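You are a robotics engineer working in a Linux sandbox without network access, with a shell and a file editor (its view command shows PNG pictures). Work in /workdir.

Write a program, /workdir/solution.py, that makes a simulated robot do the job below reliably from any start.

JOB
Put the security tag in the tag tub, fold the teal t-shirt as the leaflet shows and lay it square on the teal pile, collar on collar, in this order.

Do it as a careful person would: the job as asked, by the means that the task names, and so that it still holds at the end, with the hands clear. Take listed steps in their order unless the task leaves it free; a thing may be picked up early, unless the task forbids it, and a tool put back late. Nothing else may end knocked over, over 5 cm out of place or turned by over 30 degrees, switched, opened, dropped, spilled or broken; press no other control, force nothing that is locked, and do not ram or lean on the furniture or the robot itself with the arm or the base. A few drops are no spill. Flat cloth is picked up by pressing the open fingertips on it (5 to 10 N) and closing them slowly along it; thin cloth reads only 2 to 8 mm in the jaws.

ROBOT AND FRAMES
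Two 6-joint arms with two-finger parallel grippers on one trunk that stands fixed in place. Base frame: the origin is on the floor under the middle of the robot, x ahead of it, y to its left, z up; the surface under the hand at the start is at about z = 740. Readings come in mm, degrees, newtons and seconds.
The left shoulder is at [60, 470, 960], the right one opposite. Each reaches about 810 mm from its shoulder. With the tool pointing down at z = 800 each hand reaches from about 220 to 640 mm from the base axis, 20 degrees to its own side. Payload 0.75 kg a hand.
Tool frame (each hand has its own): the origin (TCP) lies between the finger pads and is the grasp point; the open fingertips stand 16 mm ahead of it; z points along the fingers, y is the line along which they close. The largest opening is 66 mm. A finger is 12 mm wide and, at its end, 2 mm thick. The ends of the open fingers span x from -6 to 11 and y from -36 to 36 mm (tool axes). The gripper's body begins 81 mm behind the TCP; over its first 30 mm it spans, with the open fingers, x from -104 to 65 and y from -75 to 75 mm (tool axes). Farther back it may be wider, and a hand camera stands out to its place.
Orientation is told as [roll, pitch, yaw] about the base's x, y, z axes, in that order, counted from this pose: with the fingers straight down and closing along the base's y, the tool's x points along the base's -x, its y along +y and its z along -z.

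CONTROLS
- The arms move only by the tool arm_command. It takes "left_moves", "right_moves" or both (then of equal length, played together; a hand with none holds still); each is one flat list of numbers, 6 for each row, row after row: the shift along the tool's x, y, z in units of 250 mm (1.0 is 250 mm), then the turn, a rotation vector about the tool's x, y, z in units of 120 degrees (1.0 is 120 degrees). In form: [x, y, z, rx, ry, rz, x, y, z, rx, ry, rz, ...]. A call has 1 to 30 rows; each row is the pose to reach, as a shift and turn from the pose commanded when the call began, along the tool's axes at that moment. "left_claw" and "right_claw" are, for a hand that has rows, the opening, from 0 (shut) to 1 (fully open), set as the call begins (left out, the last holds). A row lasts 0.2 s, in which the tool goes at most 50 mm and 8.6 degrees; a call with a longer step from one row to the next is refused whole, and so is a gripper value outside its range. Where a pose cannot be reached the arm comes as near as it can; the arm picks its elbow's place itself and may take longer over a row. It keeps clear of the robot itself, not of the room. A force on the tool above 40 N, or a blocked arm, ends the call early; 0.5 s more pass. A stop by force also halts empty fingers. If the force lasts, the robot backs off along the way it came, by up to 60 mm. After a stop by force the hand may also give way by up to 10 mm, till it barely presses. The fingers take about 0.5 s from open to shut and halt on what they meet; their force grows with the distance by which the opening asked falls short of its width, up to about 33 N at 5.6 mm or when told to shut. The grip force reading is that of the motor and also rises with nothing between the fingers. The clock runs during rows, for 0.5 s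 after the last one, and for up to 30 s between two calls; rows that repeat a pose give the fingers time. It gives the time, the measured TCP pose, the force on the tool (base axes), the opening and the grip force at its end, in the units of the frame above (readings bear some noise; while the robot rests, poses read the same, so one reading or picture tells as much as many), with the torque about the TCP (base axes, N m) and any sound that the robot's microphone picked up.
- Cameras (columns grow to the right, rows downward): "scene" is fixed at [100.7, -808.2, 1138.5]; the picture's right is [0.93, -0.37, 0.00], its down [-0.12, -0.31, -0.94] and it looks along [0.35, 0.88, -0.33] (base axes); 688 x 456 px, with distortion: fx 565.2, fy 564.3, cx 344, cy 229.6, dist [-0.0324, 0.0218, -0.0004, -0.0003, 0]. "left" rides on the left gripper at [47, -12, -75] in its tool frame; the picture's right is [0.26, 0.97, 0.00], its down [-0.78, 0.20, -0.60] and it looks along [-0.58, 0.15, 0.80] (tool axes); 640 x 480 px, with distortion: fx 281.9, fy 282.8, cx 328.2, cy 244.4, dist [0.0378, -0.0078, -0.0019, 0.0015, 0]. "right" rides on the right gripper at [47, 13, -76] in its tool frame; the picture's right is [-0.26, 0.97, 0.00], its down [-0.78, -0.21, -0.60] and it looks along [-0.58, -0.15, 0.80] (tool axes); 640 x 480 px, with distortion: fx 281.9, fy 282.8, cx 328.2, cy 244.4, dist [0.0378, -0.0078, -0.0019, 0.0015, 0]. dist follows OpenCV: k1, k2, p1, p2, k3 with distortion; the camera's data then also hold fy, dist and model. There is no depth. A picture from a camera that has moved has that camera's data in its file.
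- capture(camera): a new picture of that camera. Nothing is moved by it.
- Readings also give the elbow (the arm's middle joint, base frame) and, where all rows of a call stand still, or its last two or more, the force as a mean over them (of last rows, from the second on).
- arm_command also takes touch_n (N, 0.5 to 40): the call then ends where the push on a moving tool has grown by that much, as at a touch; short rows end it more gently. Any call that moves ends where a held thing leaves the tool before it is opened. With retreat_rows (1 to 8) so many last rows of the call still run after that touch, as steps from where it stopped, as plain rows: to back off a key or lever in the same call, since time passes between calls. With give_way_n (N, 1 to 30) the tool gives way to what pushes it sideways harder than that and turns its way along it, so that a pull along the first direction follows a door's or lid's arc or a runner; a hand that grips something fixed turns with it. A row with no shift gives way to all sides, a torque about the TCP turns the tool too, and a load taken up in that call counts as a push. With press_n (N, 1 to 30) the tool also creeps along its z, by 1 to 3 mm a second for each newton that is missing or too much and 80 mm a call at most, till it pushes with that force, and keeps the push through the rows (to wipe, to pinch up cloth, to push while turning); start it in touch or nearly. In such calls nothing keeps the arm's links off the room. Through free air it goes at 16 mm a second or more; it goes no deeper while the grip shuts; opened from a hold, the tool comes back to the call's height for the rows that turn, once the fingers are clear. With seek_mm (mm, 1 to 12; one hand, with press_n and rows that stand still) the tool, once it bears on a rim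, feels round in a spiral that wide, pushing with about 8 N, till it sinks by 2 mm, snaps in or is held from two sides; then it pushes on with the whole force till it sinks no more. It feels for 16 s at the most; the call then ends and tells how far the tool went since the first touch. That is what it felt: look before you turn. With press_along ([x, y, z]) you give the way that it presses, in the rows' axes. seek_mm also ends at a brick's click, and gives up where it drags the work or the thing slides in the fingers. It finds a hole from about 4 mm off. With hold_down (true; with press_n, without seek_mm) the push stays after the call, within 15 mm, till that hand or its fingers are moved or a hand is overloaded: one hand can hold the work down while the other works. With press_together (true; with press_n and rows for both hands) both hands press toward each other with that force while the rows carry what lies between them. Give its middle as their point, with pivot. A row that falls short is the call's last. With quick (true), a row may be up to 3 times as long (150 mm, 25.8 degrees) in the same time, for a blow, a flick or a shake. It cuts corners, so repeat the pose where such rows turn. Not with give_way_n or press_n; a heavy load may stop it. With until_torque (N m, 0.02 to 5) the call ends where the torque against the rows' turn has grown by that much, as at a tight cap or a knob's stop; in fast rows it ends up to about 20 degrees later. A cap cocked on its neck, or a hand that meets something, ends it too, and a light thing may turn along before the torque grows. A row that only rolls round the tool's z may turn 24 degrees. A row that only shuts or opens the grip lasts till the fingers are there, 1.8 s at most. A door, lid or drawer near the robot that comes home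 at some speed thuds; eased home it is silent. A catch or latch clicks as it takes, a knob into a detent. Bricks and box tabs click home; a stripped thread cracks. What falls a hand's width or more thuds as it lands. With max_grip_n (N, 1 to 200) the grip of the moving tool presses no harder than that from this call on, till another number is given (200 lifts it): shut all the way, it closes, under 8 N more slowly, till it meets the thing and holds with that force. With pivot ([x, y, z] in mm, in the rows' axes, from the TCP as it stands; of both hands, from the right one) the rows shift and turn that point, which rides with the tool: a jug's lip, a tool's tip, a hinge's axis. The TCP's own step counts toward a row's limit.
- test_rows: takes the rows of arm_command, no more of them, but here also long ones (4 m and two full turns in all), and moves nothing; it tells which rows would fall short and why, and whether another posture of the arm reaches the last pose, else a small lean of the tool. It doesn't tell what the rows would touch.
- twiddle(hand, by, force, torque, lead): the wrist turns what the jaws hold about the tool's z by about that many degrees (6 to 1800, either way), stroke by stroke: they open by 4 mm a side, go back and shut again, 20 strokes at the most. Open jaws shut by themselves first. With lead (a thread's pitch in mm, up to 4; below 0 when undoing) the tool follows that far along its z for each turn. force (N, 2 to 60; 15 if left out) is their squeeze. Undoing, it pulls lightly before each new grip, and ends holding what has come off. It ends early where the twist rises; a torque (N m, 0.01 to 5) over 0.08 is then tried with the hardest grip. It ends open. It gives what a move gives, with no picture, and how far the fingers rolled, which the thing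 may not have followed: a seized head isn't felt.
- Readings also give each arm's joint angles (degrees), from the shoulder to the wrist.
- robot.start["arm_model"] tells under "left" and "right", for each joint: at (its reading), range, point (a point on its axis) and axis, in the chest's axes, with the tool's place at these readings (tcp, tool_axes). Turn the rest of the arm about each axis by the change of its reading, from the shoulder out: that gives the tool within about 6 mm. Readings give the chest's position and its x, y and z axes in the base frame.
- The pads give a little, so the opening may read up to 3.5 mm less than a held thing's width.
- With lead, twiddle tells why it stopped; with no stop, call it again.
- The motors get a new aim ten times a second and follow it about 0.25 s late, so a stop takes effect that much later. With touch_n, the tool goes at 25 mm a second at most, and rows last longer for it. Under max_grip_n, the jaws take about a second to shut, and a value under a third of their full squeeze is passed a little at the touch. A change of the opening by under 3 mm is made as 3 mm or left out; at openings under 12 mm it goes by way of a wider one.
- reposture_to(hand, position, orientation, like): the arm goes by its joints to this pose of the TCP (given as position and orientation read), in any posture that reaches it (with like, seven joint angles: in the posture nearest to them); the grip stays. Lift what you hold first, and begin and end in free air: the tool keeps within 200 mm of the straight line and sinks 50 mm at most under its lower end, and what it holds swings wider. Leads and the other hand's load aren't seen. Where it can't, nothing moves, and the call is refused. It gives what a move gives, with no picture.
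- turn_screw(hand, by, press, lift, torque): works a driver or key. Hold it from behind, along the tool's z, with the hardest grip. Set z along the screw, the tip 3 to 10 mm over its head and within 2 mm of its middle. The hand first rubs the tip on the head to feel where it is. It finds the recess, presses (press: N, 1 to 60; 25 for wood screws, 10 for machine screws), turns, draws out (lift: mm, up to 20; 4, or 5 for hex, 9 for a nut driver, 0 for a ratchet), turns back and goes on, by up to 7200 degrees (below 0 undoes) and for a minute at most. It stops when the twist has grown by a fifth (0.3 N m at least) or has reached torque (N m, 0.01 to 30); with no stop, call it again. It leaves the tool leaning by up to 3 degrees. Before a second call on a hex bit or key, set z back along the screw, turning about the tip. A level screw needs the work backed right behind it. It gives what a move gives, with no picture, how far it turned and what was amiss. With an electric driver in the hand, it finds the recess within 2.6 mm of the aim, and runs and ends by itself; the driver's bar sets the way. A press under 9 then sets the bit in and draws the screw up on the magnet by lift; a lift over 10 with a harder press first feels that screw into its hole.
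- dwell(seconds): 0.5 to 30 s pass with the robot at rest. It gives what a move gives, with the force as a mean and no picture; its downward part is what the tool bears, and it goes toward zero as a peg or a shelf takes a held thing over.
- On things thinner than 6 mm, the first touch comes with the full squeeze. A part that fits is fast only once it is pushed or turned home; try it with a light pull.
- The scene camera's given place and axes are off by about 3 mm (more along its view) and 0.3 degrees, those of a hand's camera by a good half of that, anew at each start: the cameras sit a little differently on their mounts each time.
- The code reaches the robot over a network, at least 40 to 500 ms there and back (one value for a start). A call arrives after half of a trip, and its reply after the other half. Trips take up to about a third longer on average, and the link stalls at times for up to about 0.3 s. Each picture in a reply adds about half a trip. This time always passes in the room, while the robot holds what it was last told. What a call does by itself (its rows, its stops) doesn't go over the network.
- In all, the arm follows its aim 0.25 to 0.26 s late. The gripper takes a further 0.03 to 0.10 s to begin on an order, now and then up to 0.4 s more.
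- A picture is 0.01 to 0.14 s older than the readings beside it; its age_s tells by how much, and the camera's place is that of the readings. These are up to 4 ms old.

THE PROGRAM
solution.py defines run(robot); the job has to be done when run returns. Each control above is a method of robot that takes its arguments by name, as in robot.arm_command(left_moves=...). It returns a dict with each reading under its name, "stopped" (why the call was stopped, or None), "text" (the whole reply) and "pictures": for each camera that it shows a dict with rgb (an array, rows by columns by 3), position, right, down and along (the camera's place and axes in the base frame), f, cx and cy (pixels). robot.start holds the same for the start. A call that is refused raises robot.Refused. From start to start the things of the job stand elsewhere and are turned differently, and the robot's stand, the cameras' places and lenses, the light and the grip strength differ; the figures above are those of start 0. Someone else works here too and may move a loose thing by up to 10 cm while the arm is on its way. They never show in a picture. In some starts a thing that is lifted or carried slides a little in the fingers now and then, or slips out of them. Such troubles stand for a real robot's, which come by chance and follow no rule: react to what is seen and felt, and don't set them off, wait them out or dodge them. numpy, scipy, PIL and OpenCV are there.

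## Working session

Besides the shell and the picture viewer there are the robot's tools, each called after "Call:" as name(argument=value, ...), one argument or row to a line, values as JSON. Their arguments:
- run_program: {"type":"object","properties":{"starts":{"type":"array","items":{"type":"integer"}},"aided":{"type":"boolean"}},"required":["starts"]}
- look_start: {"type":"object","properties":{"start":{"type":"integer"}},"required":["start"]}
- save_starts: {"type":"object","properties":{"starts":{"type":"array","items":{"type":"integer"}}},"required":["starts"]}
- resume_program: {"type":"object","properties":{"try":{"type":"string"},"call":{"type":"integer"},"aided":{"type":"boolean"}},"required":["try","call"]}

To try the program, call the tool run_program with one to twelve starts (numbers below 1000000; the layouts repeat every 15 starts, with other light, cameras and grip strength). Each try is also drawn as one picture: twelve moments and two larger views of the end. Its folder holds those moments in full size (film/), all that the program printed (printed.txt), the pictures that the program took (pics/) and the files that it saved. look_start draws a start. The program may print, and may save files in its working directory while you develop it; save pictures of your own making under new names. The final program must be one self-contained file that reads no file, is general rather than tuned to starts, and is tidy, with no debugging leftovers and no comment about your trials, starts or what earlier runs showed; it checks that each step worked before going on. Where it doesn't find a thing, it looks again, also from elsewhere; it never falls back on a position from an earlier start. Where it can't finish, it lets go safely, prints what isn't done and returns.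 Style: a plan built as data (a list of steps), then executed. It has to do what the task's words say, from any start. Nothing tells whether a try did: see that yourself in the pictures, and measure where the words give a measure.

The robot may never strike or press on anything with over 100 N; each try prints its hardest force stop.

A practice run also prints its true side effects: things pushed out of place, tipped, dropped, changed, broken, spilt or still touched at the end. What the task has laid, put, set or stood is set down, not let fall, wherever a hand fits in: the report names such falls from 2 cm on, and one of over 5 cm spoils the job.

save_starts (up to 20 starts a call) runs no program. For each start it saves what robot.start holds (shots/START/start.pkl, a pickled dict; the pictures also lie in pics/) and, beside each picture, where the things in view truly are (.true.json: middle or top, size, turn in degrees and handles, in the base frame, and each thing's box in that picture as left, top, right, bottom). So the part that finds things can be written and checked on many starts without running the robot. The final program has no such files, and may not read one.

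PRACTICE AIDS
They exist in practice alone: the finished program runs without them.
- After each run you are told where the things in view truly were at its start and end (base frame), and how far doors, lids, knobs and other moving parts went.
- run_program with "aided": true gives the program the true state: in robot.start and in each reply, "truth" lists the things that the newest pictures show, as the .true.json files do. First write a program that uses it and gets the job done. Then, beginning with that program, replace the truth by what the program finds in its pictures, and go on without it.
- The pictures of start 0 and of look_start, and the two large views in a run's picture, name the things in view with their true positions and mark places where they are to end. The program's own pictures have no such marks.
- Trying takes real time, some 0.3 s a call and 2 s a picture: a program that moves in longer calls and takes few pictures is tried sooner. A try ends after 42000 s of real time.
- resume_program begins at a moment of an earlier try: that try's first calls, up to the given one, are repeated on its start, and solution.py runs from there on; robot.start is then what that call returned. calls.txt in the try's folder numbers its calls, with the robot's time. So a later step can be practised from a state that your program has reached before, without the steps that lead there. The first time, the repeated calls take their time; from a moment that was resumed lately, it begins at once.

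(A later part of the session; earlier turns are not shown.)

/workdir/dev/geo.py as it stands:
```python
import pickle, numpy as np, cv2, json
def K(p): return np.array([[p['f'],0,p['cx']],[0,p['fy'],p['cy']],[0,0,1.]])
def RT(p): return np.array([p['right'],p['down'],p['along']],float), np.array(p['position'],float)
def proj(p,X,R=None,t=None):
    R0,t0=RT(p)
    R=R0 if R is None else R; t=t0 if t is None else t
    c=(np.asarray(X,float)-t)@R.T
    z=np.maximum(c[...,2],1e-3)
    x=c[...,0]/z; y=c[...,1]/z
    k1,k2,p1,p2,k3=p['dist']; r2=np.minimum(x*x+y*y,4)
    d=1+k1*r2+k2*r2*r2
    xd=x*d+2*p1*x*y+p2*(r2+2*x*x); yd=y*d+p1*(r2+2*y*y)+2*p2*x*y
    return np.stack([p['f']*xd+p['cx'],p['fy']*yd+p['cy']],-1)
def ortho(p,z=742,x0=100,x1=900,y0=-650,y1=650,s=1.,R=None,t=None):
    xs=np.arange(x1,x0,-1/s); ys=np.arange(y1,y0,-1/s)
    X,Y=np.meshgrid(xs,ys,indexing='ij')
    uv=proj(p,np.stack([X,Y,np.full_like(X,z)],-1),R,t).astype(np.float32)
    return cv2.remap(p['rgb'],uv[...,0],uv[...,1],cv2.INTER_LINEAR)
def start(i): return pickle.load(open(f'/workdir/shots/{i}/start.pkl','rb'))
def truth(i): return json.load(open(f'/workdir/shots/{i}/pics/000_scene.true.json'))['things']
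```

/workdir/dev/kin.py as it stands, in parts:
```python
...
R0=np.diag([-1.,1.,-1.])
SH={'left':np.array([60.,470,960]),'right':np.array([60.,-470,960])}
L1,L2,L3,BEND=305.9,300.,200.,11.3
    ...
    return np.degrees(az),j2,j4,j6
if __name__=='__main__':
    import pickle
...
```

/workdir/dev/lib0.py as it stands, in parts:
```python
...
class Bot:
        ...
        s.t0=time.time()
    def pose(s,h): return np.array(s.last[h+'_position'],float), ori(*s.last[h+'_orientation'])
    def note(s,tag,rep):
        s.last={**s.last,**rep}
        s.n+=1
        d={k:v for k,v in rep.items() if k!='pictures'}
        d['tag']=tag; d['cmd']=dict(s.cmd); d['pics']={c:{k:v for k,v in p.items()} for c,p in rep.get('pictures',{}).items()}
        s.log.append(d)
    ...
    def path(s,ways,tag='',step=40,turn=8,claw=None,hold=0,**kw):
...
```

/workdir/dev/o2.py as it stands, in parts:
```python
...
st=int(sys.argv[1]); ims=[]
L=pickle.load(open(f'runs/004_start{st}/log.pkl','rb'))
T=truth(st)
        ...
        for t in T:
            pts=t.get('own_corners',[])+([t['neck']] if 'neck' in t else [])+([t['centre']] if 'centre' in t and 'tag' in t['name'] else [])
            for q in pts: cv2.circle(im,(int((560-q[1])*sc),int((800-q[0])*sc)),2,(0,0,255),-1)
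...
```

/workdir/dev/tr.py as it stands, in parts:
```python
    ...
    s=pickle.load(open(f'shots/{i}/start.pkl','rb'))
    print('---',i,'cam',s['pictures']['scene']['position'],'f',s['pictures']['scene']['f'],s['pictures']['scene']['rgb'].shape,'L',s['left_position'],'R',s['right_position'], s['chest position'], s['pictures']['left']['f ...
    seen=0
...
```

View /workdir/dev/z.png

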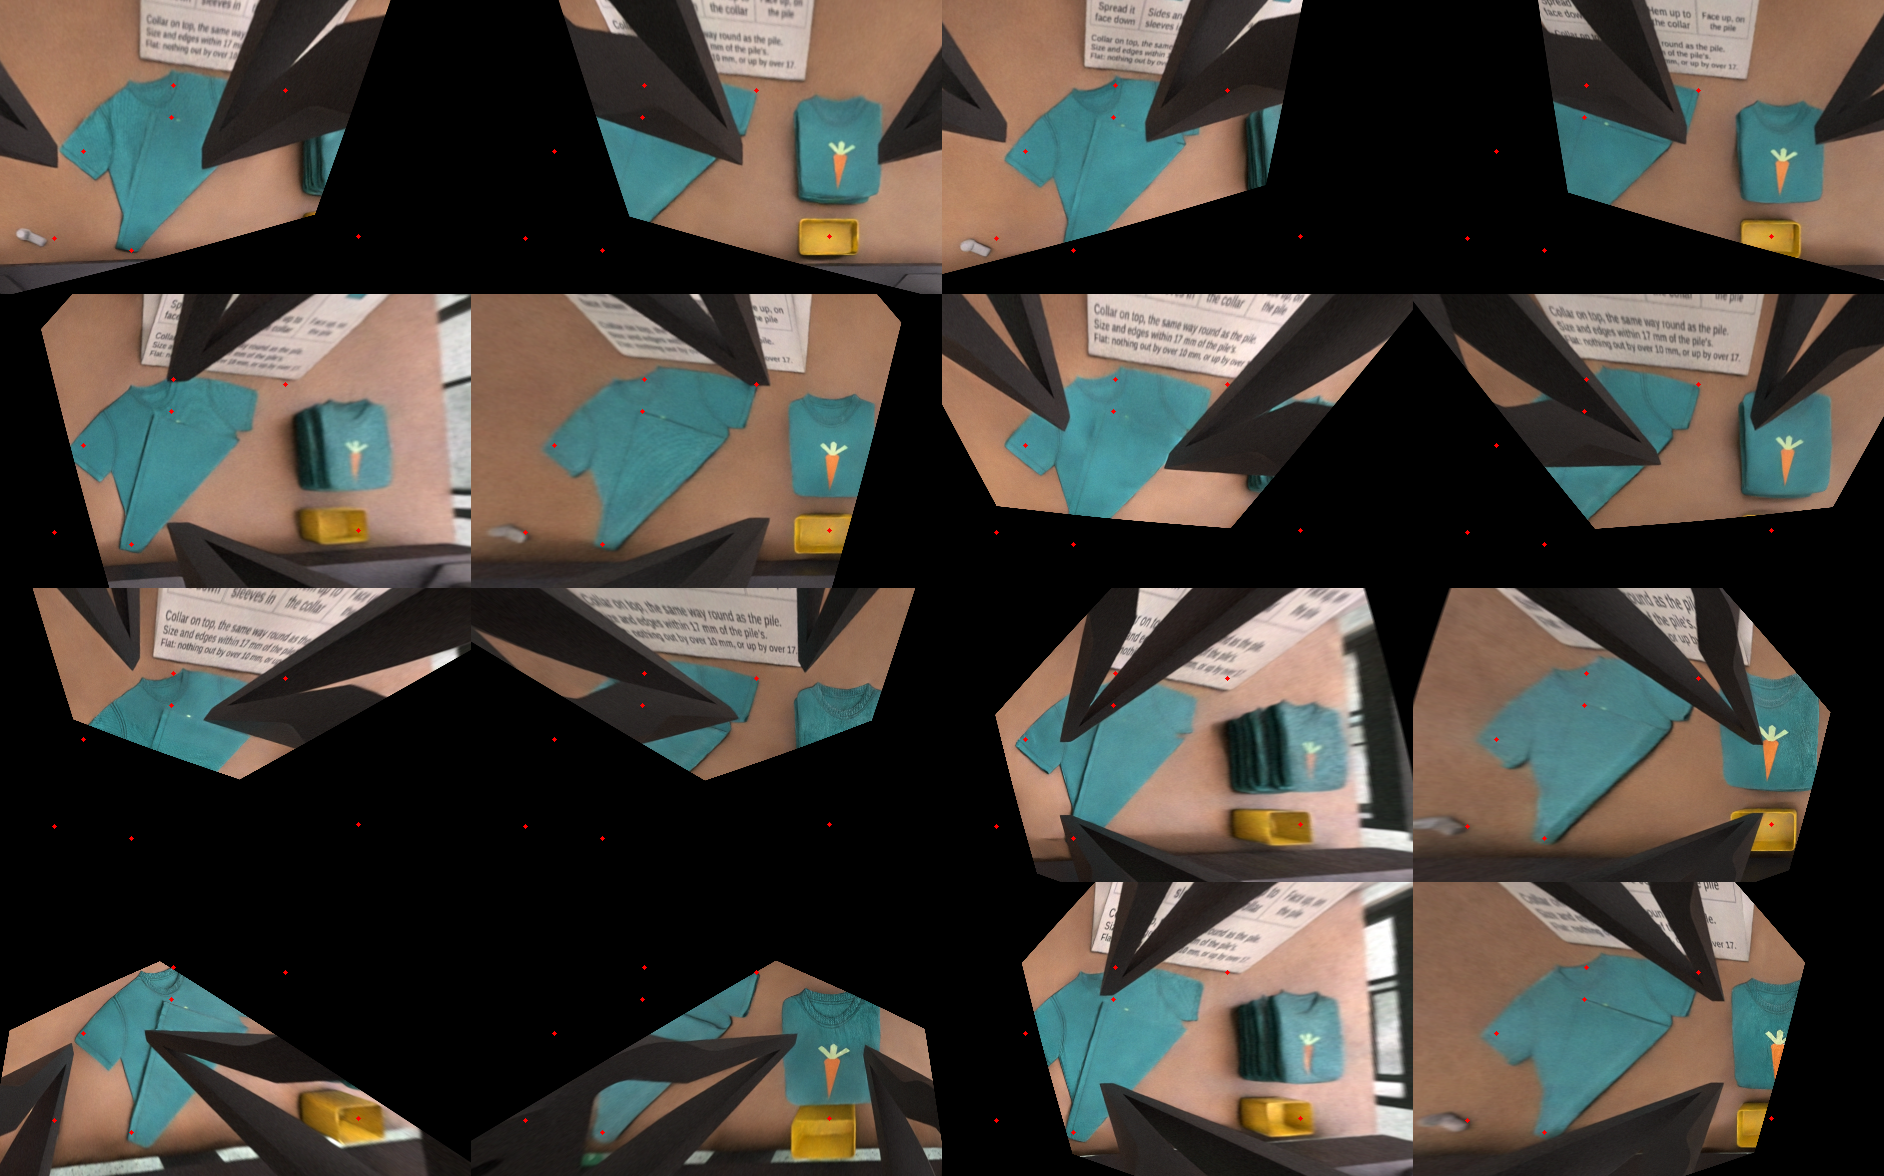

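```bash
cd /workdir; cat > dev/o3.py <<'E'
import sys; sys.path.insert(0,'dev')
from geo import *
L=pickle.load(open(f'runs/004_start0/log.pkl','rb'))
P=[p for d in L for c,p in d['pics'].items()]
T=[t for t in truth(0) if 'own_corners' in t][0]
ims=[]
for k in (0,4):
    p=P[k]; sc=1.6
    im=ortho(p,s=sc,x0=230,x1=730,y0=-160,y1=430,z=743)[:,:,::-1].copy()
    for q in T['own_corners']+[T['neck']]+T['corners']: cv2.circle(im,(int((430-q[1])*sc),int((730-q[0])*sc)),3,(0,0,255),-1)
    for x in range(250,730,50):
        for y in range(-150,430,50): cv2.circle(im,(int((430-y)*sc),int((730-x)*sc)),1,(255,255,255),-1)
        cv2.putText(im,str(x),(2,int((730-x)*sc)),0,0.4,(255,255,255))
    for y in range(-150,430,50): cv2.putText(im,str(y),(int((430-y)*sc),12),0,0.4,(0,0,0))
    ims.append(im)
cv2.imwrite('dev/z.png',np.hstack(ims))
E
python3 dev/o3.py
```

```text
(no output)
```

View /workdir/dev/z.png

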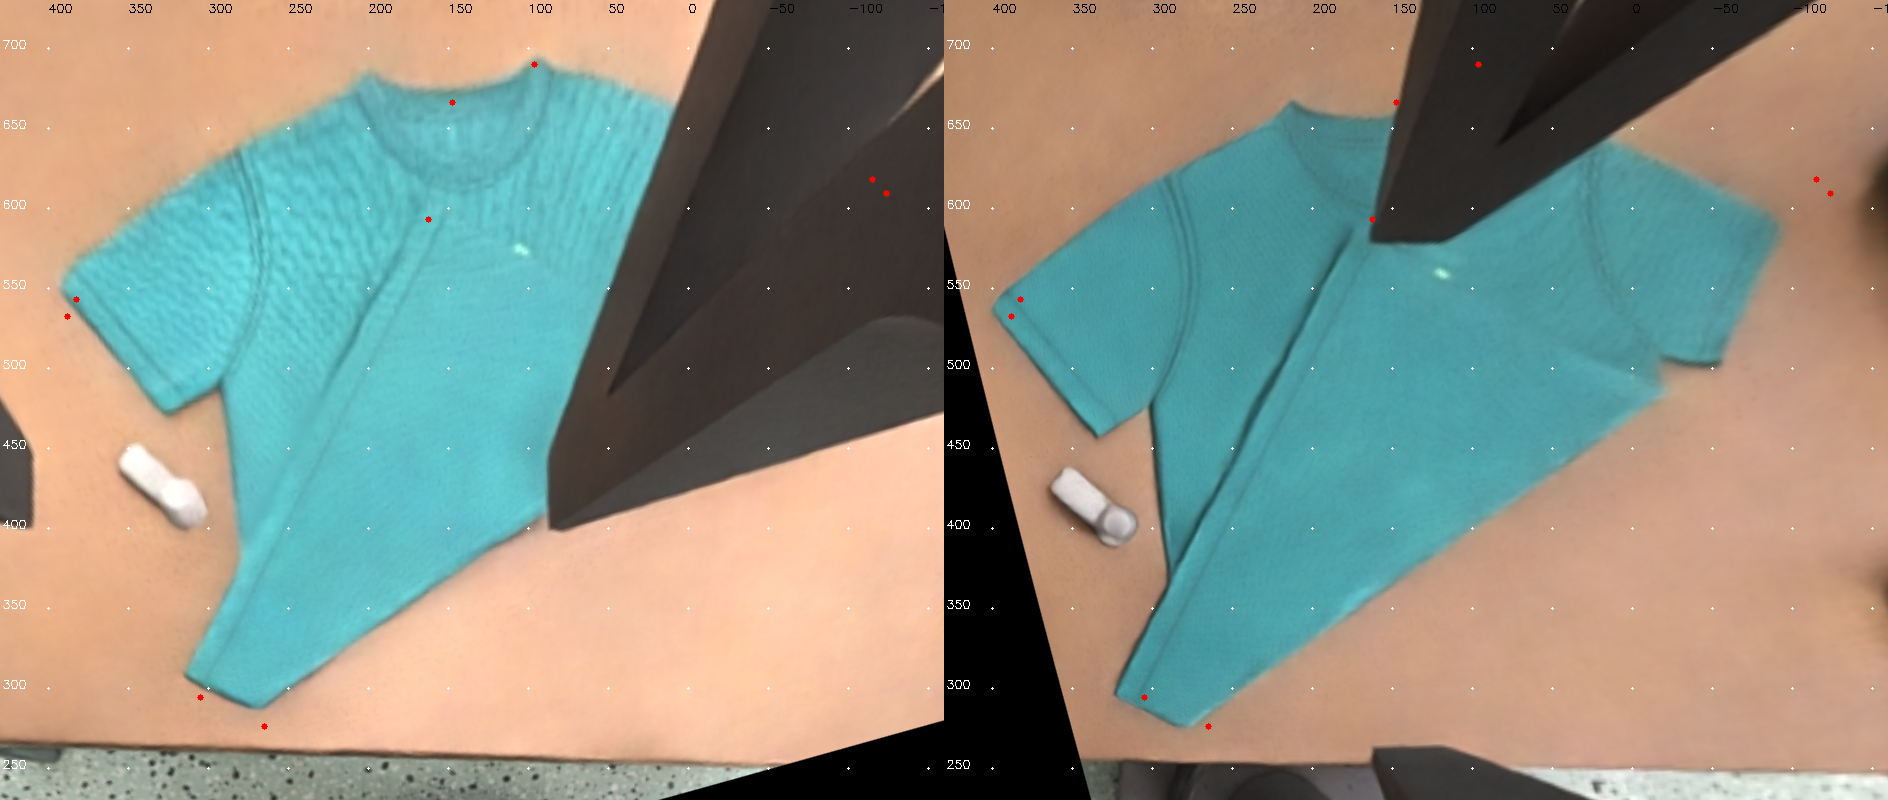

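```bash
cd /workdir; cat > dev/seg.py <<'E'
import numpy as np, cv2
def classes(p):
    im=cv2.GaussianBlur(p['rgb'].astype(np.float32),(0,0),0.8)
    r,g,b=im[...,0],im[...,1],im[...,2]; s=r+g+b
    c=((g+b)/2-r)/(s+30)
    teal=(c>0.06)&(g>b*0.85)&(g>75)
    table=(c<-0.05)&(r>90)&(b>0.55*g)&(g>0.55*r)
    return c,teal,table
def edges(p):
    c,teal,table=classes(p)
    k=np.ones((3,3),np.uint8)
    teal=cv2.morphologyEx(teal.astype(np.uint8),cv2.MORPH_OPEN,k)
    table=cv2.morphologyEx(table.astype(np.uint8),cv2.MORPH_OPEN,k)
    cs,_=cv2.findContours(teal,cv2.RETR_LIST,cv2.CHAIN_APPROX_NONE)
    if not cs: return np.zeros((0,2)),np.zeros((0,2))
    pts=np.vstack([x[:,0] for x in cs if len(x)>30] or [np.zeros((0,2),int)])
    cb=cv2.GaussianBlur(c,(0,0),1.5)
    gx=cv2.Sobel(cb,cv2.CV_32F,1,0); gy=cv2.Sobel(cb,cv2.CV_32F,0,1)
    n=-np.stack([gx[pts[:,1],pts[:,0]],gy[pts[:,1],pts[:,0]]],1); n/=np.linalg.norm(n,axis=1,keepdims=True)+1e-9
    def samp(a,q,mode=cv2.INTER_LINEAR): return cv2.remap(a,q[...,0].astype(np.float32),q[...,1].astype(np.float32),mode,borderValue=0)
    ts=np.arange(-4,6.01,0.5)
    q=pts[:,None]+n[:,None]*ts[None,:,None]
    ok=samp(teal,q,cv2.INTER_NEAREST)[:,0].astype(bool)&samp(table,q,cv2.INTER_NEAREST)[:,-1].astype(bool)&samp(table,q,cv2.INTER_NEAREST)[:,-3].astype(bool)
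    pr=samp(c,q); f=np.clip((pr-pr[:,-1:])/(pr[:,:1]-pr[:,-1:]+1e-9),0,1)
    t=ts[0]+(f.sum(1)-0.5)*0.5
    return (pts+n*t[:,None])[ok],n[ok]
def rays(p,uv):
    K=np.array([[p['f'],0,p['cx']],[0,p['fy'],p['cy']],[0,0,1.]])
    xy=cv2.undistortPoints(np.asarray(uv,float).reshape(-1,1,2),K,np.array(p['dist'],float)).reshape(-1,2)
    return np.c_[xy,np.ones(len(xy))]
E
cat > dev/ba0.py <<'E'
import sys; sys.path.insert(0,'dev')
from geo import *; from seg import *
from scipy.optimize import least_squares
from scipy.spatial.transform import Rotation as Rot
np.set_printoptions(precision=1,suppress=True,linewidth=200)
V=np.array([(532,388,742),(620,282,742),(665,205,742),(674,200,742),(665,175,742),(666,147,742),(674,118,742),(690,96,742),(683,88,742),(662,5,742),(609,-124,742),(517,-88,742),(521,-52,742),(505,-53,749),(390,106,750),(276,265,750),(294,305,746),(365,275,744),(478,290,742),(458,323,742)],float)
def key(st):
    t=[t for t in truth(st) if 'own_corners' in t][0]; return np.array(t['own_corners'][1:]+[t['neck']])[:,:2]
def rigid(A,B):
    a,b=A-A.mean(0),B-B.mean(0); th=np.arctan2((a[:,0]*b[:,1]-a[:,1]*b[:,0]).sum(),(a*b).sum())
    R=np.array([[np.cos(th),-np.sin(th)],[np.sin(th),np.cos(th)]]); return R,B.mean(0)-R@A.mean(0)
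def place(V,st,c={}):
    if st not in c: c[st]=rigid(key(0),key(st))
    R,t=c[st]; return np.c_[V[:,:2]@R.T+t,V[:,2]]
def dist(v,W,x):
    R=Rot.from_rotvec(np.radians(x[:3])).as_matrix(); Rc=v['R']@R.T; t=v['t']+x[3:]
    c=(W-t)@Rc.T; u=c[:,:2]/np.maximum(c[:,2:],1); A=u; B=np.roll(u,-1,0); d=B-A
    P=v['e'][:,None,:2]-A[None]; s=np.clip((P*d).sum(-1)/(d*d).sum(-1),0,1); r=P-s[...,None]*d
    D=np.linalg.norm(r,axis=-1); j=D.argmin(1); i=np.arange(len(j))
    return D[i,j]*np.sign(P[i,j,0]*d[j,1]-P[i,j,1]*d[j,0])*v['f']
views=[]
def add(st,c,p,q):
    uv,n=edges(p); R,t=RT(p); e=rays(p,uv); w=e@R; g=t+w*((743-t[2])/w[:,2:])
    W=place(V,st); near=np.array([cv2.pointPolygonTest(W[:,:2].astype(np.float32),(float(a),float(b)),True) for a,b in g[:,:2]])>-70
    e=e[near&(w[:,2]<0)]
    if len(e)>150: views.append(dict(st=st,c=c,R=R,t=t,e=e[::max(1,len(e)//150)],f=p['f'],q=q,x=np.zeros(6),n=len(e)))
for st in [0,4,9,11]:
    L=pickle.load(open(f'runs/004_start{st}/log.pkl','rb'))
    for d in L:
        if 'left_position' in d: last=d
        for c,p in d['pics'].items(): add(st,c,p,{k[len(c)+1:]:v for k,v in last.items() if k.startswith(c+'_')})
for st in range(15): add(st,'scene',start(st)['pictures']['scene'],None)
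def fit(v,sc):
    W=place(V,v['st']); sg=np.array([4,4,4,15,15,15.]) if v['c']!='scene' else np.array([.3,.3,.3,3,3,3.])
    def f(x):
        d=dist(v,W,x); return np.r_[np.sign(d)*sc*np.sqrt(np.log1p((d/sc)**2)),x/sg]
    r=least_squares(f,v['x']); v['x']=r.x; v['rms']=np.median(np.abs(dist(v,W,r.x))); v['cov']=np.linalg.inv(r.jac.T@r.jac)
if __name__=='__main__':
    for v in views:
        for sc in (15,4,1.5): fit(v,sc)
    anchors=[0,5,7,10,16]; V0=V.copy()
    for it in range(6):
        def f(y):
            U=V.copy(); U[:,:2]=y.reshape(-1,2); d=np.concatenate([dist(v,place(U,v['st']),v['x']) for v in views])
            return np.r_[np.sign(d)*np.sqrt(np.log1p(d**2)),(U-V0)[anchors,:2].ravel()*5,(U-V0)[:,:2].ravel()/5]
        V[:,:2]=least_squares(f,V[:,:2].ravel(),max_nfev=4).x.reshape(-1,2)
        for v in views: fit(v,1.)
    print(V.round(1).tolist())
    pickle.dump((V,views),open('dev/ba0.pkl','wb'))
    for v in views:
        if v['c']=='scene' or np.sqrt(np.diag(v['cov']))[:3].max()>0.6: continue
        p=np.array(v['q']['position']); R=Rot.from_rotvec(np.radians(v['x'][:3])).as_matrix()
        print(v['st'],v['c'][0],p.round(),round(v['q']['orientation'][2]),'rot',v['x'][:3],'dTCP',R@(p-v['t'])+v['t']+v['x'][3:]-p,'sd',np.sqrt(np.diag(v['cov']))[[0,3]],round(v['rms'],2))
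E
time python3 dev/ba0.py | sort -s -k1,2
```

```text
Traceback (most recent call last):
  File "/workdir/dev/ba0.py", line 40, in <module>
    for sc in (15,4,1.5): fit(v,sc)
                          ~~~^^^^^^
  File "/workdir/dev/ba0.py", line 37, in fit
    r=least_squares(f,v['x']); v['x']=r.x; v['rms']=np.median(np.abs(dist(v,W,r.x))); v['cov']=np.linalg.inv(r.jac.T@r.jac)
                                                                                               ~~~~~~~~~~~~~^^^^^^^^^^^^^^^
numpy.linalg.LinAlgError: Singular matrix

real	0m6.122s
user	0m4.375s
sys	0m0.284s
```

```bash
cd /workdir; sed -i 's/np.linalg.inv(r.jac.T@r.jac)/np.linalg.pinv(r.jac.T@r.jac)/' dev/ba0.py; time python3 dev/ba0.py | sort -s -k1,2
```

```text
0 l [ 399.  201. 1131.] 0 rot [-3.  -0.2  0.8] dTCP [-4.1 15.2 -3. ] sd [0.4 4.6] 0.24
0 l [ 382.  298. 1117.] -90 rot [-3.3 -0.2  1.4] dTCP [-1.5  4.9 -6.1] sd [0.2 3.4] 0.22
0 l [ 330.  151. 1002.] -20 rot [-2.7 -0.6  1.3] dTCP [-6.8 11.3 -7.7] sd [0.2 1.6] 0.31
0 l [452. 198. 924.] -35 rot [-2.9 -0.1  2.3] dTCP [-2.3  5.9 -1.1] sd [0.1 1. ] 0.3
0 l [330. 328. 900.] -90 rot [-2.4 -0.5  2.8] dTCP [ 0.6 -2.3 -3.4] sd [0.1 1. ] 0.28
0 l [478. 329. 900.] -170 rot [-1.8 -0.5  2.7] dTCP [-1.6 -2.5  2.8] sd [0.3 1. ] 0.24
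0 l [403. 251. 946.] -90 rot [-3.   0.   2.5] dTCP [-0.3  2.6 -2.4] sd [0.1 1. ] 0.28
0 r [ 381. -299. 1118.] 90 rot [ 0.5  0.6 -0. ] dTCP [11.5  2.8 -4.7] sd [0.3 2.4] 0.29
0 r [ 330. -152. 1002.] 20 rot [ 0.6 -0.8 -0.6] dTCP [ 13.    4.3 -17.5] sd [0.2 1.6] 0.25
0 r [ 450. -198.  925.] 35 rot [ 0.5 -0.9 -0.9] dTCP [  8.7   9.4 -16. ] sd [0.1 1.2] 0.32
0 r [ 330. -328.  899.] 90 rot [-0.3  0.2 -0.5] dTCP [ 3.8 14.8  1.7] sd [0.2 2.8] 0.47
0 r [ 477. -328.  900.] 170 rot [-0.1 -0.7 -0.6] dTCP [-2.7 -1.9  2.3] sd [0.5 3.5] 0.41
0 r [ 402. -250.  946.] 90 rot [ 0.3  0.4 -0. ] dTCP [ 8.6  5.9 -3.7] sd [0.2 1.7] 0.52
11 l [ 261.  200. 1124.] 0 rot [-6.4  0.4 -2.6] dTCP [-5.9  7.6 -6.4] sd [0.3 4.4] 0.33
11 l [ 399.  199. 1134.] 0 rot [-7.9  0.  -2.1] dTCP [ 4.1 19.7 -7.9] sd [0.4 3.9] 0.29
11 l [ 380.  297. 1119.] -90 rot [-5.2 -2.5 -2. ] dTCP [-9.3 -3.7 -9.9] sd [0.3 2.9] 0.34
11 l [ 332.  152. 1002.] -20 rot [-5.7 -0.3 -1.6] dTCP [-7.3 -0.2 -5.1] sd [0.1 2. ] 0.33
11 l [451. 199. 925.] -35 rot [-3.8 -2.7 -0.1] dTCP [-6.1 -7.3 -1.4] sd [0.3 3.6] 0.28
11 l [331. 328. 900.] -90 rot [-4.5 -1.8  0.4] dTCP [  0.5 -10.4  -8. ] sd [0.1 0.9] 0.18
11 l [478. 329. 902.] -170 rot [-4.9 -3.7  0.5] dTCP [-11.1  -4.   -7.4] sd [0.2 0.6] 0.55
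11 l [404. 251. 947.] -90 rot [-5.  -1.8 -0.6] dTCP [-4.2 -7.  -6.7] sd [0.1 0.9] 0.36
11 r [ 382. -298. 1117.] 90 rot [-0.6  1.9  0. ] dTCP [14.2  0.  -4.5] sd [0.3 3. ] 0.27
11 r [ 331. -150. 1006.] 20 rot [0.2 1.2 0.5] dTCP [13.9 -7.4 -6.4] sd [0.3 1.9] 0.31
11 r [ 331. -325.  898.] 90 rot [-1.5  1.3  0. ] dTCP [3.3 7.2 5.9] sd [0.2 2.8] 0.52
11 r [ 401. -251.  945.] 90 rot [-1.   1.6  0.2] dTCP [ 8.7  0.9 -0.1] sd [0.2 1.4] 0.46
4 l [ 400.  199. 1130.] 0 rot [-2.8  2.1 -0.3] dTCP [-0.2 22.2 -0.2] sd [0.3 3.5] 0.22
4 l [ 382.  298. 1118.] -90 rot [-1.6  1.7  0.4] dTCP [-5.   7.4 -4.5] sd [0.3 3.7] 0.26
4 l [ 332.  150. 1006.] -20 rot [-0.8  1.7  0.5] dTCP [-5.3 11.5 -0.9] sd [0.2 2.2] 0.27
4 l [450. 199. 925.] -35 rot [-1.1  1.5  1.4] dTCP [-6.   7.  -1.3] sd [0.2 1.4] 0.22
4 l [329. 326. 899.] -90 rot [-1.2  2.2  2. ] dTCP [ 0.7  3.  -1.7] sd [0.1 1.2] 0.29
4 l [477. 328. 900.] -170 rot [-1.9  2.3  2.1] dTCP [-1.8  2.6 -6.3] sd [0.3 0.7] 0.34
4 l [403. 250. 946.] -90 rot [-1.5  2.5  1.5] dTCP [-0.2  8.6 -2.1] sd [0.2 1.3] 0.33
4 r [ 381. -299. 1118.] 90 rot [ 2.   3.8 -1.4] dTCP [11.7 -0.4 -2.6] sd [0.3 2.4] 0.31
4 r [ 329. -152. 1003.] 20 rot [ 1.9  3.1 -2.3] dTCP [ 12.   -5.2 -10.6] sd [0.2 1.8] 0.28
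4 r [ 448. -198.  925.] 35 rot [ 3.5  3.6 -2.3] dTCP [ 9.1 -5.3 -9.9] sd [0.3 1.6] 0.25
4 r [ 330. -326.  899.] 90 rot [ 0.6  2.7 -4. ] dTCP [-1.9 12.8  6.3] sd [0.2 3.1] 0.41
4 r [ 476. -327.  900.] 170 rot [ 2.6  2.  -2.9] dTCP [  1.3   7.5 -11.7] sd [0.3 2.4] 0.42
4 r [ 401. -248.  945.] 90 rot [ 1.4  3.3 -2.7] dTCP [ 5.5  3.  -0.2] sd [0.2 1.5] 0.5
9 l [ 261.  203. 1124.] 0 rot [-1.9 -1.9 -3. ] dTCP [-3.6  4.4 -7.2] sd [0.2 3.9] 0.22
9 l [ 397.  200. 1131.] 0 rot [-2.3 -1.3 -2.3] dTCP [-1.   5.1 -7.8] sd [0.2 4.6] 0.27
9 l [ 382.  297. 1117.] -90 rot [-0.7 -2.7 -2.6] dTCP [-7.   0.8 -7.6] sd [0.2 3.4] 0.28
9 l [ 332.  152. 1005.] -20 rot [-1.6 -1.4 -3.2] dTCP [-2.3  3.2 -2.9] sd [0.2 2.3] 0.27
9 l [450. 197. 926.] -35 rot [ 0.3 -2.4 -2.5] dTCP [-7.6 -4.7 -0.2] sd [0.4 1.9] 0.25
9 l [330. 325. 900.] -90 rot [-0.5 -1.7 -2.8] dTCP [ 1.4 -3.2 -4.7] sd [0.1 1. ] 0.35
9 l [476. 326. 900.] -170 rot [ 0.8 -2.6 -2.7] dTCP [-2.8 -4.7  2. ] sd [0.3 1.2] 0.34
9 l [402. 250. 946.] -90 rot [-0.6 -1.9 -2.7] dTCP [-2.1 -0.9 -4. ] sd [0.2 1.7] 0.42
9 r [ 260. -198. 1129.] 0 rot [-1.5  1.5 -0.1] dTCP [17.4  4.1 11.4] sd [0.4 4. ] 0.33
9 r [ 401. -202. 1131.] 0 rot [ 0.6  3.  -0.3] dTCP [ 26.3 -12.7 -10.1] sd [0.3 2.4] 0.28
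9 r [ 382. -299. 1117.] 90 rot [-0.1  0.5 -0.1] dTCP [  8.5  -3.  -14.7] sd [0. 0.] 0.47
9 r [ 331. -153. 1003.] 20 rot [1.  0.7 0.8] dTCP [ 13.5 -11.9  -4.6] sd [0.3 1.4] 0.3
9 r [ 330. -327.  899.] 90 rot [-1.2  0.2  1. ] dTCP [ 6.2  6.6 -2.2] sd [0. 0.] 0.47
9 r [ 477. -327.  899.] 170 rot [-2.3 -1.8  0.3] dTCP [-7.7  5.6 12.4] sd [0.4 2.6] 1.56
9 r [ 402. -250.  945.] 90 rot [0.1 0.3 0.7] dTCP [  7.2  -0.7 -13.9] sd [0.2 1.1] 0.43
[[533.0, 389.4, 742.0], [604.9, 304.5, 742.0], [660.7, 209.9, 742.0], [668.9, 205.1, 742.0], [661.3, 168.0, 742.0], [665.1, 146.8, 742.0], [671.2, 110.7, 742.0], [690.0, 96.0, 742.0], [684.6, 97.3, 742.0], [658.7, -6.8, 742.0], [609.6, -125.2, 742.0], [517.4, -82.0, 742.0], [522.9, -46.4, 742.0], [497.2, -44.8, 749.0], [385.4, 111.9, 750.0], [277.9, 262.7, 750.0], [295.1, 306.2, 746.0], [369.7, 274.1, 744.0], [475.7, 288.0, 742.0], [454.7, 321.1, 742.0]]
real	0m48.138s
user	0m43.461s
sys	0m0.392s
```

```bash
cd /workdir; cat > dev/ba1.py <<'E'
import sys; sys.path.insert(0,'dev')
from ba0 import *
import ba0
from kin import SH,L1,L2,L3,R0
V,views=pickle.load(open('dev/ba0.pkl','rb'))
def screws(h,q):
    p=np.array(q['position']); R=Rot.from_euler('xyz',q['orientation'],degrees=True).as_matrix()@R0
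    w=p-R[:,2]*L3; e=np.array(q['elbow']); s=SH[h]
    a=w-s; a[2]=0; a/=np.linalg.norm(a); t=np.array([-a[1],a[0],0]); f=(w-e)/np.linalg.norm(w-e)
    n=np.cross(f,R[:,2]); n/=np.linalg.norm(n)
    return p,R,[(np.array([0,0,1.]),s),(t,s),(t,e),(f,w),(n,w),(R[:,2],w)]
def pose(v,y,mode):
    p,Rt,S=v['S']; R=np.eye(3); t=np.zeros(3)
    for (ax,pt),d in zip(S,y[:6]):
        Q=Rot.from_rotvec(ax*np.radians(d)).as_matrix(); t=t+R@(pt-Q@pt); R=R@Q
    if mode=='tcp': t=p-R@p
    if mode=='base': R=Rot.from_rotvec(np.radians(y[:3])).as_matrix(); t=p-R@p
    t=t+y[12:15]
    dp=R@p+t-p
    c=R@(v['t']+Rt@y[9:12])+t; R=R@Rot.from_rotvec(np.radians(Rt@y[6:9])).as_matrix()
    return np.r_[np.degrees(Rot.from_matrix(R).as_rotvec()),c-v['t']],dp
def grow(V,g):
    d=np.roll(V,-1,0)[:,:2]-V[:,:2]; d/=np.linalg.norm(d,axis=1,keepdims=True); n=np.c_[-d[:,1],d[:,0]]; m=n+np.roll(n,1,0); m/= (1+(n*np.roll(n,1,0)).sum(1))[:,None]
    U=V.copy(); U[:,:2]+=m*g; return U
for mode in ['joint','tcp','base']:
  for st in [0,4,9,11]:
    for h in ['left','right']:
        vs=[v for v in views if v['st']==st and v['c']==h and v['rms']<0.6]
        for v in vs: v['S']=screws(h,v['q'])
        sg=np.r_[[3]*6,[.2]*3,[1.5]*3,[5 if mode!='joint' else .1]*3,3,.01]
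        def res(y):
            U=grow(V,y[15]); c=U[:,:2].mean(0); U[:,:2]=c+(U[:,:2]-c)*(1+y[16]); W=place(U,st)
            return [dist(v,W,pose(v,y,mode)[0]) for v in vs]
        y=np.zeros(17)
        y=least_squares(lambda y:np.r_[np.concatenate([(pose(v,y,mode)[0]-v['x'])/[.5,.5,.5,5,5,5] for v in vs]),y/sg],y).x
        for sc in (3,1):
            def f(y):
                d=np.concatenate(res(y)); return np.r_[np.sign(d)*sc*np.sqrt(np.log1p((d/sc)**2)),y/sg*3]
            y=least_squares(f,y,max_nfev=15).x
        print(mode,st,h[0],y[:6],y[12:16],round(y[16],3),'med',np.round([np.median(np.abs(d)) for d in res(y)],1),'dp',np.mean([pose(v,y,mode)[1] for v in vs],0),np.std([pose(v,y,mode)[1] for v in vs],0),flush=True)
E
time python3 dev/ba1.py
```

```text
joint 0 l [ 0.7 -1.2  1.2 -1.8 -0.8 -1.2] [-0.   0.  -0.   0.1] 0.013 med [0.5 0.6 0.5 0.5 0.8 1.1 0.6 0.5] dp [-3.2  0.9  2.6] [0.7 0.7 1.2]
joint 0 r [-0.1  0.8 -0.8 -0.1  0.2  0.4] [-0.  -0.   0.   2.2] -0.0 med [0.6 0.3 0.4 0.5 0.5 0.9 1.4 0.5] dp [ 2.9  1.3 -1.6] [0.3 0.6 0.7]
joint 4 l [ 0.9 -0.7  0.1 -1.5  1.7 -0.1] [ 0.   0.  -0.   0.8] 0.011 med [0.5 0.8 0.6 0.5 0.7 0.5 0.7 0.5] dp [-4.8  5.2  4.6] [1.  1.4 0.9]
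joint 4 r [-1.2  0.5 -0.7  2.5  1.7  1.4] [-0.   0.   0.   2.7] -0.001 med [0.4 0.3 0.4 0.3 0.6 0.8 0.7 0.5] dp [-2.  -1.5  0.8] [0.7 1.3 0.6]
joint 9 l [-0.6 -1.2  1.7  0.5 -2.2  2.1] [-0.   0.  -0.   0.6] 0.003 med [0.7 0.9 0.5 0.6 0.7 1.1 0.9 0.4] dp [-1.8 -2.1 -0.3] [0.7 1.  1.1]
joint 9 r [ 0.5  0.5 -0.6 -1.2  0.5  0.6] [-0.   0.   0.   3.5] -0.014 med [0.3 0.4 0.8 0.5 1.  0.7 0.6] dp [ 1.3  0.1 -0.6] [0.5 0.4 0.6]
joint 11 l [ 0.3 -1.6  2.4 -3.2 -3.9  2.1] [-0.   0.  -0.  -0.2] 0.006 med [0.9 1.4 0.9 1.4 0.8 2.2 2.9 0.7] dp [-2.8 -8.1 -0.3] [1.8 1.1 1.8]
joint 11 r [-0.   0.5 -0.6 -0.5  1.2  0.4] [-0.   0.   0.   2.6] 0.001 med [0.4 0.2 0.4 0.3 0.5 0.9 0.8 0.5] dp [ 0.2 -2.3 -0.7] [0.5 0.2 0.5]
tcp 0 l [ 0.2 -0.8 -0.8 -2.   0.8 -1.5] [-4.1  1.8  1.  -0.1] 0.011 med [0.5 0.4 0.4 0.4 0.5 1.1 0.8 0.4] dp [-4.1  1.8  1. ] [0. 0. 0.]
tcp 0 r [ 0.2 -0.5 -0.5 -0.1  0.7  0.8] [-2.5 -4.1  0.9  3.5] 0.006 med [0.4 0.3 0.4 0.4 0.4 0.9 0.5 0.5] dp [-2.5 -4.1  0.9] [0. 0. 0.]
tcp 4 l [ 0.1 -0.3 -0.3 -1.9  2.1 -0.6] [-2.9  6.   3.1  0.2] 0.012 med [0.4 0.6 0.3 0.9 0.5 0.5 1.2 0.7] dp [-2.9  6.   3.1] [0. 0. 0.]
tcp 4 r [-0.5 -0.1 -0.1  2.6  1.4  2. ] [-4.  -4.   1.8  3.5] -0.002 med [0.3 0.3 0.4 0.5 0.5 1.1 0.5 0.6] dp [-4.  -4.   1.8] [0. 0. 0.]
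tcp 9 l [-0.8 -0.9 -0.9  0.5 -0.3  1.8] [-3.7  0.6  0.9  0.6] 0.01 med [0.9 0.6 0.5 0.6 0.5 0.6 0.5 0.4] dp [-3.7  0.6  0.9] [0. 0. 0.]
tcp 9 r [ 0.4 -0.5 -0.5 -1.4  1.1  0.8] [-2.7 -0.6  3.8  4.4] -0.011 med [0.3 0.3 0.6 0.5 0.8 0.6 0.6] dp [-2.7 -0.6  3.8] [0. 0. 0.]
tcp 11 l [ 0.5 -1.5 -1.5 -3.6 -0.7  2. ] [-4.2 -4.2 -3.4 -0.7] -0.001 med [0.6 1.3 0.8 0.9 0.8 3.1 1.2 0.9] dp [-4.2 -4.2 -3.4] [0. 0. 0.]
tcp 11 r [ 0.4 -0.3 -0.2 -0.6  1.3  1. ] [-2.4 -4.3  2.1  3.4] 0.001 med [0.3 0.2 0.4 0.4 0.5 1.  0.6 0.7] dp [-2.4 -4.3  2.1] [0. 0. 0.]
base 0 l [-2.7  0.8  2.1  0.   0.  -0. ] [-1.7  2.9  0.1 -0.5] 0.013 med [0.9 2.7 1.  0.9 0.5 1.3 1.1 0.3] dp [-1.7  2.9  0.1] [0. 0. 0.]
base 0 r [ 0.2 -0.3 -0.3 -0.   0.  -0. ] [-2.2 -5.7  1.7  3.6] 0.008 med [0.5 0.4 0.4 0.6 0.4 0.7 0.5 0.5] dp [-2.2 -5.7  1.7] [0. 0. 0.]
base 4 l [-0.6  2.3  1.2  0.   0.  -0. ] [-3.4  5.7  3.2  0.9] 0.01 med [1.  1.8 1.9 1.  0.7 0.9 1.5 0.8] dp [-3.4  5.7  3.2] [0. 0. 0.]
base 4 r [ 1.4  3.9 -1.8 -0.  -0.  -0. ] [ 8.3 -2.3  1.2  1.1] 0.001 med [0.2 0.6 0.5 0.5 1.4 2.6 1.2 0.7] dp [ 8.3 -2.3  1.2] [0. 0. 0.]
base 9 l [-0.9 -2.3 -2.5 -0.   0.  -0. ] [-3.6 -1.2 -1.8  0.6] -0.002 med [0.6 0.6 0.6 0.7 0.8 0.7 0.7 0.5] dp [-3.6 -1.2 -1.8] [0. 0. 0.]
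base 9 r [-1.3 -1.2  0.1  0.   0.  -0. ] [-5.3 -2.3  4.6  4.6] -0.009 med [1.1 1.  1.3 1.1 1.1 0.8 0.7] dp [-5.3 -2.3  4.6] [0. 0. 0.]
base 11 l [-5.4  0.8 -0.5 -0.   0.   0. ] [ 6.3 -4.1 -5.4 -1.6] 0.003 med [3.6 1.6 1.4 3.4 0.9 1.8 2.7 1.2] dp [ 6.3 -4.1 -5.4] [0. 0. 0.]
base 11 r [-1.  -0.1 -0.4  0.  -0.   0. ] [-5.9 -7.2  5.9  4.2] 0.002 med [0.5 0.4 0.5 0.5 0.8 1.  0.5 0.6] dp [-5.9 -7.2  5.9] [0. 0. 0.]
real	0m51.339s
user	1m9.717s
sys	0m0.428s
```

```bash
cd /workdir; cat > dev/lag.py <<'E'
import sys,pickle; sys.path.insert(0,'dev')
from kin import *
np.set_printoptions(precision=2,suppress=True,linewidth=200)
def rz(a): c,s=np.cos(a),np.sin(a); return np.array([[c,-s,0],[s,c,0],[0,0,1]])
def ry(a): c,s=np.cos(a),np.sin(a); return np.array([[c,0,s],[0,1,0],[-s,0,c]])
def ik6(h,p,R):
    w=np.array(p)-R[:,2]*L3-SH[h]
    az=np.arctan2(w[1],w[0]); r=np.hypot(w[0],w[1]); d=np.linalg.norm(w)
    c1=(L1*L1+d*d-L2*L2)/(2*L1*d); c2=(L2*L2+d*d-L1*L1)/(2*L2*d)
    base=np.arctan2(r,w[2]); a1=base-np.arccos(min(c1,1)); a2=base+np.arccos(min(c2,1))
    M=(rz(az)@ry(a2)).T@R
    return np.degrees([az,a1-np.radians(BEND),a2-a1+np.radians(BEND),np.arctan2(M[1,2],M[0,2]),np.arccos(M[2,2]),np.arctan2(M[2,1],-M[2,0])])
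if __name__=='__main__':
  for st in [0,4,9,11]:
    L=[d for d in pickle.load(open(f'runs/004_start{st}/log.pkl','rb')) if 'left_position' in d][:11]
    for h in ['left','right']:
        Q=[];E=[]
        for d in L[:11 if h=='left' else 9]:
            R=Rot.from_euler('xyz',d[h+'_orientation'],degrees=True).as_matrix()@R0
            q=ik6(h,d[h+'_position'],R); Q.append(q); E.append(q-ik6(h,*d['cmd'][h]))
            if st==0 and h=='left': print(q,d[h+'_joint angles'],E[-1])
        Q=np.array(Q);E=np.array(E)[1:]; S=np.sign(np.diff(Q,axis=0))*(np.abs(np.diff(Q,axis=0))>1.5)
        o=[np.linalg.lstsq(np.c_[S[S[:,j]!=0,j],np.ones((S[:,j]!=0).sum())],E[S[:,j]!=0,j],rcond=None)[0] for j in range(6)]
        print(st,h,'lag',np.array(o)[:,0],'bias',np.array(o)[:,1])
E
python3 dev/lag.py
```

```text
[-53.57  -2.81  80.64   0.33 102.93 -53.3 ] [53.6, -2.8, 0.0, 80.6, -0.3, 102.8, 53.3] [-0.1   0.29  0.49  0.33 -0.02  0.18]
[-35.34  28.53  35.46  -8.28 125.3  -39.69] [35.4, 28.5, 0.0, 35.5, 8.3, 125.3, 39.6] [-0.06 -0.62  0.9   0.23 -0.53  0.01]
[-28.16   2.25  76.25   0.17 101.82  61.98] [28.2, 2.4, 0.0, 76.1, -0.2, 101.8, -62.0] [-0.18  0.55 -0.14  0.17 -0.1  -0.04]
[-49.95  11.74  85.79   0.46  82.27 -29.71] [49.9, 11.8, 0.0, 85.7, -0.4, 82.3, 29.6] [-0.1  -0.36  0.08  0.46  0.08  0.13]
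[-34.78  19.8   89.83   0.16  59.87   0.23] [34.8, 19.9, 0.0, 89.8, -0.2, 59.9, -0.2] [-0.11 -0.1  -0.7   0.23  0.29 -0.12]
[-27.45  -1.27 123.87  -0.48  57.53  62.81] [27.5, -1.1, 0.0, 123.7, 0.4, 57.6, -62.8] [-0.04  0.36 -0.35 -0.48  0.11  0.22]
[-18.59  21.31  91.75  -0.19  66.85 151.59] [18.6, 21.4, 0.0, 91.7, 0.2, 66.8, -151.7] [-0.15 -0.34  0.5  -0.19 -0.26  0.02]
[-32.44  12.57  95.62  -0.16  72.42  57.8 ] [32.5, 12.6, 0.0, 95.6, 0.1, 72.4, -57.7] [ 0.46  0.91 -0.52 -0.16  0.22  0.71]
[-35.05  -7.42 120.19   0.09  67.29 -35.08] [35.1, -7.3, 0.0, 120.1, -0.1, 67.3, 35.1] [ 0.26  0.66 -0.51  0.09 -0.08  0.23]
[ 12.87  14.1  103.27  -0.85  62.9   13.16] [-12.9, 14.2, 0.0, 103.3, 0.8, 62.9, -13.1] [-0.12 -0.3   0.79 -0.85 -0.22  0.17]
[ 12.93  29.03 108.26  -1.21  42.29  13.63] [-12.9, 29.2, 0.0, 108.1, 1.1, 42.4, -13.5] [-0.06 -0.23 -0.33 -1.21  0.13  0.63]
0 left lag [-0.16 -0.47 -0.54 -0.03 -0.11 -0.16] bias [ 0.05  0.15  0.19  0.2  -0.08  0.2 ]
0 right lag [-0.13 -0.45 -0.29 -0.17 -0.11 -0.23] bias [-0.18  0.    0.22  0.39 -0.19 -0.31]
4 left lag [-0.12 -0.41 -0.56 -0.09 -0.24 -0.22] bias [-0.01  0.16  0.13 -0.01 -0.11  0.12]
4 right lag [-0.16 -0.65 -0.66 -0.18 -0.21 -0.35] bias [-0.08 -0.2   0.74  0.28 -0.36 -0.18]
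9 left lag [-0.29 -0.37 -0.51 -0.11 -0.09 -0.34] bias [ 0.09  0.16  0.2  -0.31 -0.    0.19]
9 right lag [-0.17 -0.53 -0.44  0.02 -0.13 -0.32] bias [-0.33  0.07  0.33  0.58 -0.17 -0.5 ]
11 left lag [-0.28 -0.52 -0.44 -0.24 -0.2  -0.27] bias [-0.12 -0.06  0.15  0.68 -0.15 -0.27]
11 right lag [-0.26 -0.6  -0.67 -0.07 -0.1  -0.24] bias [-0.2   0.07  0.38  0.62 -0.17 -0.38]
```

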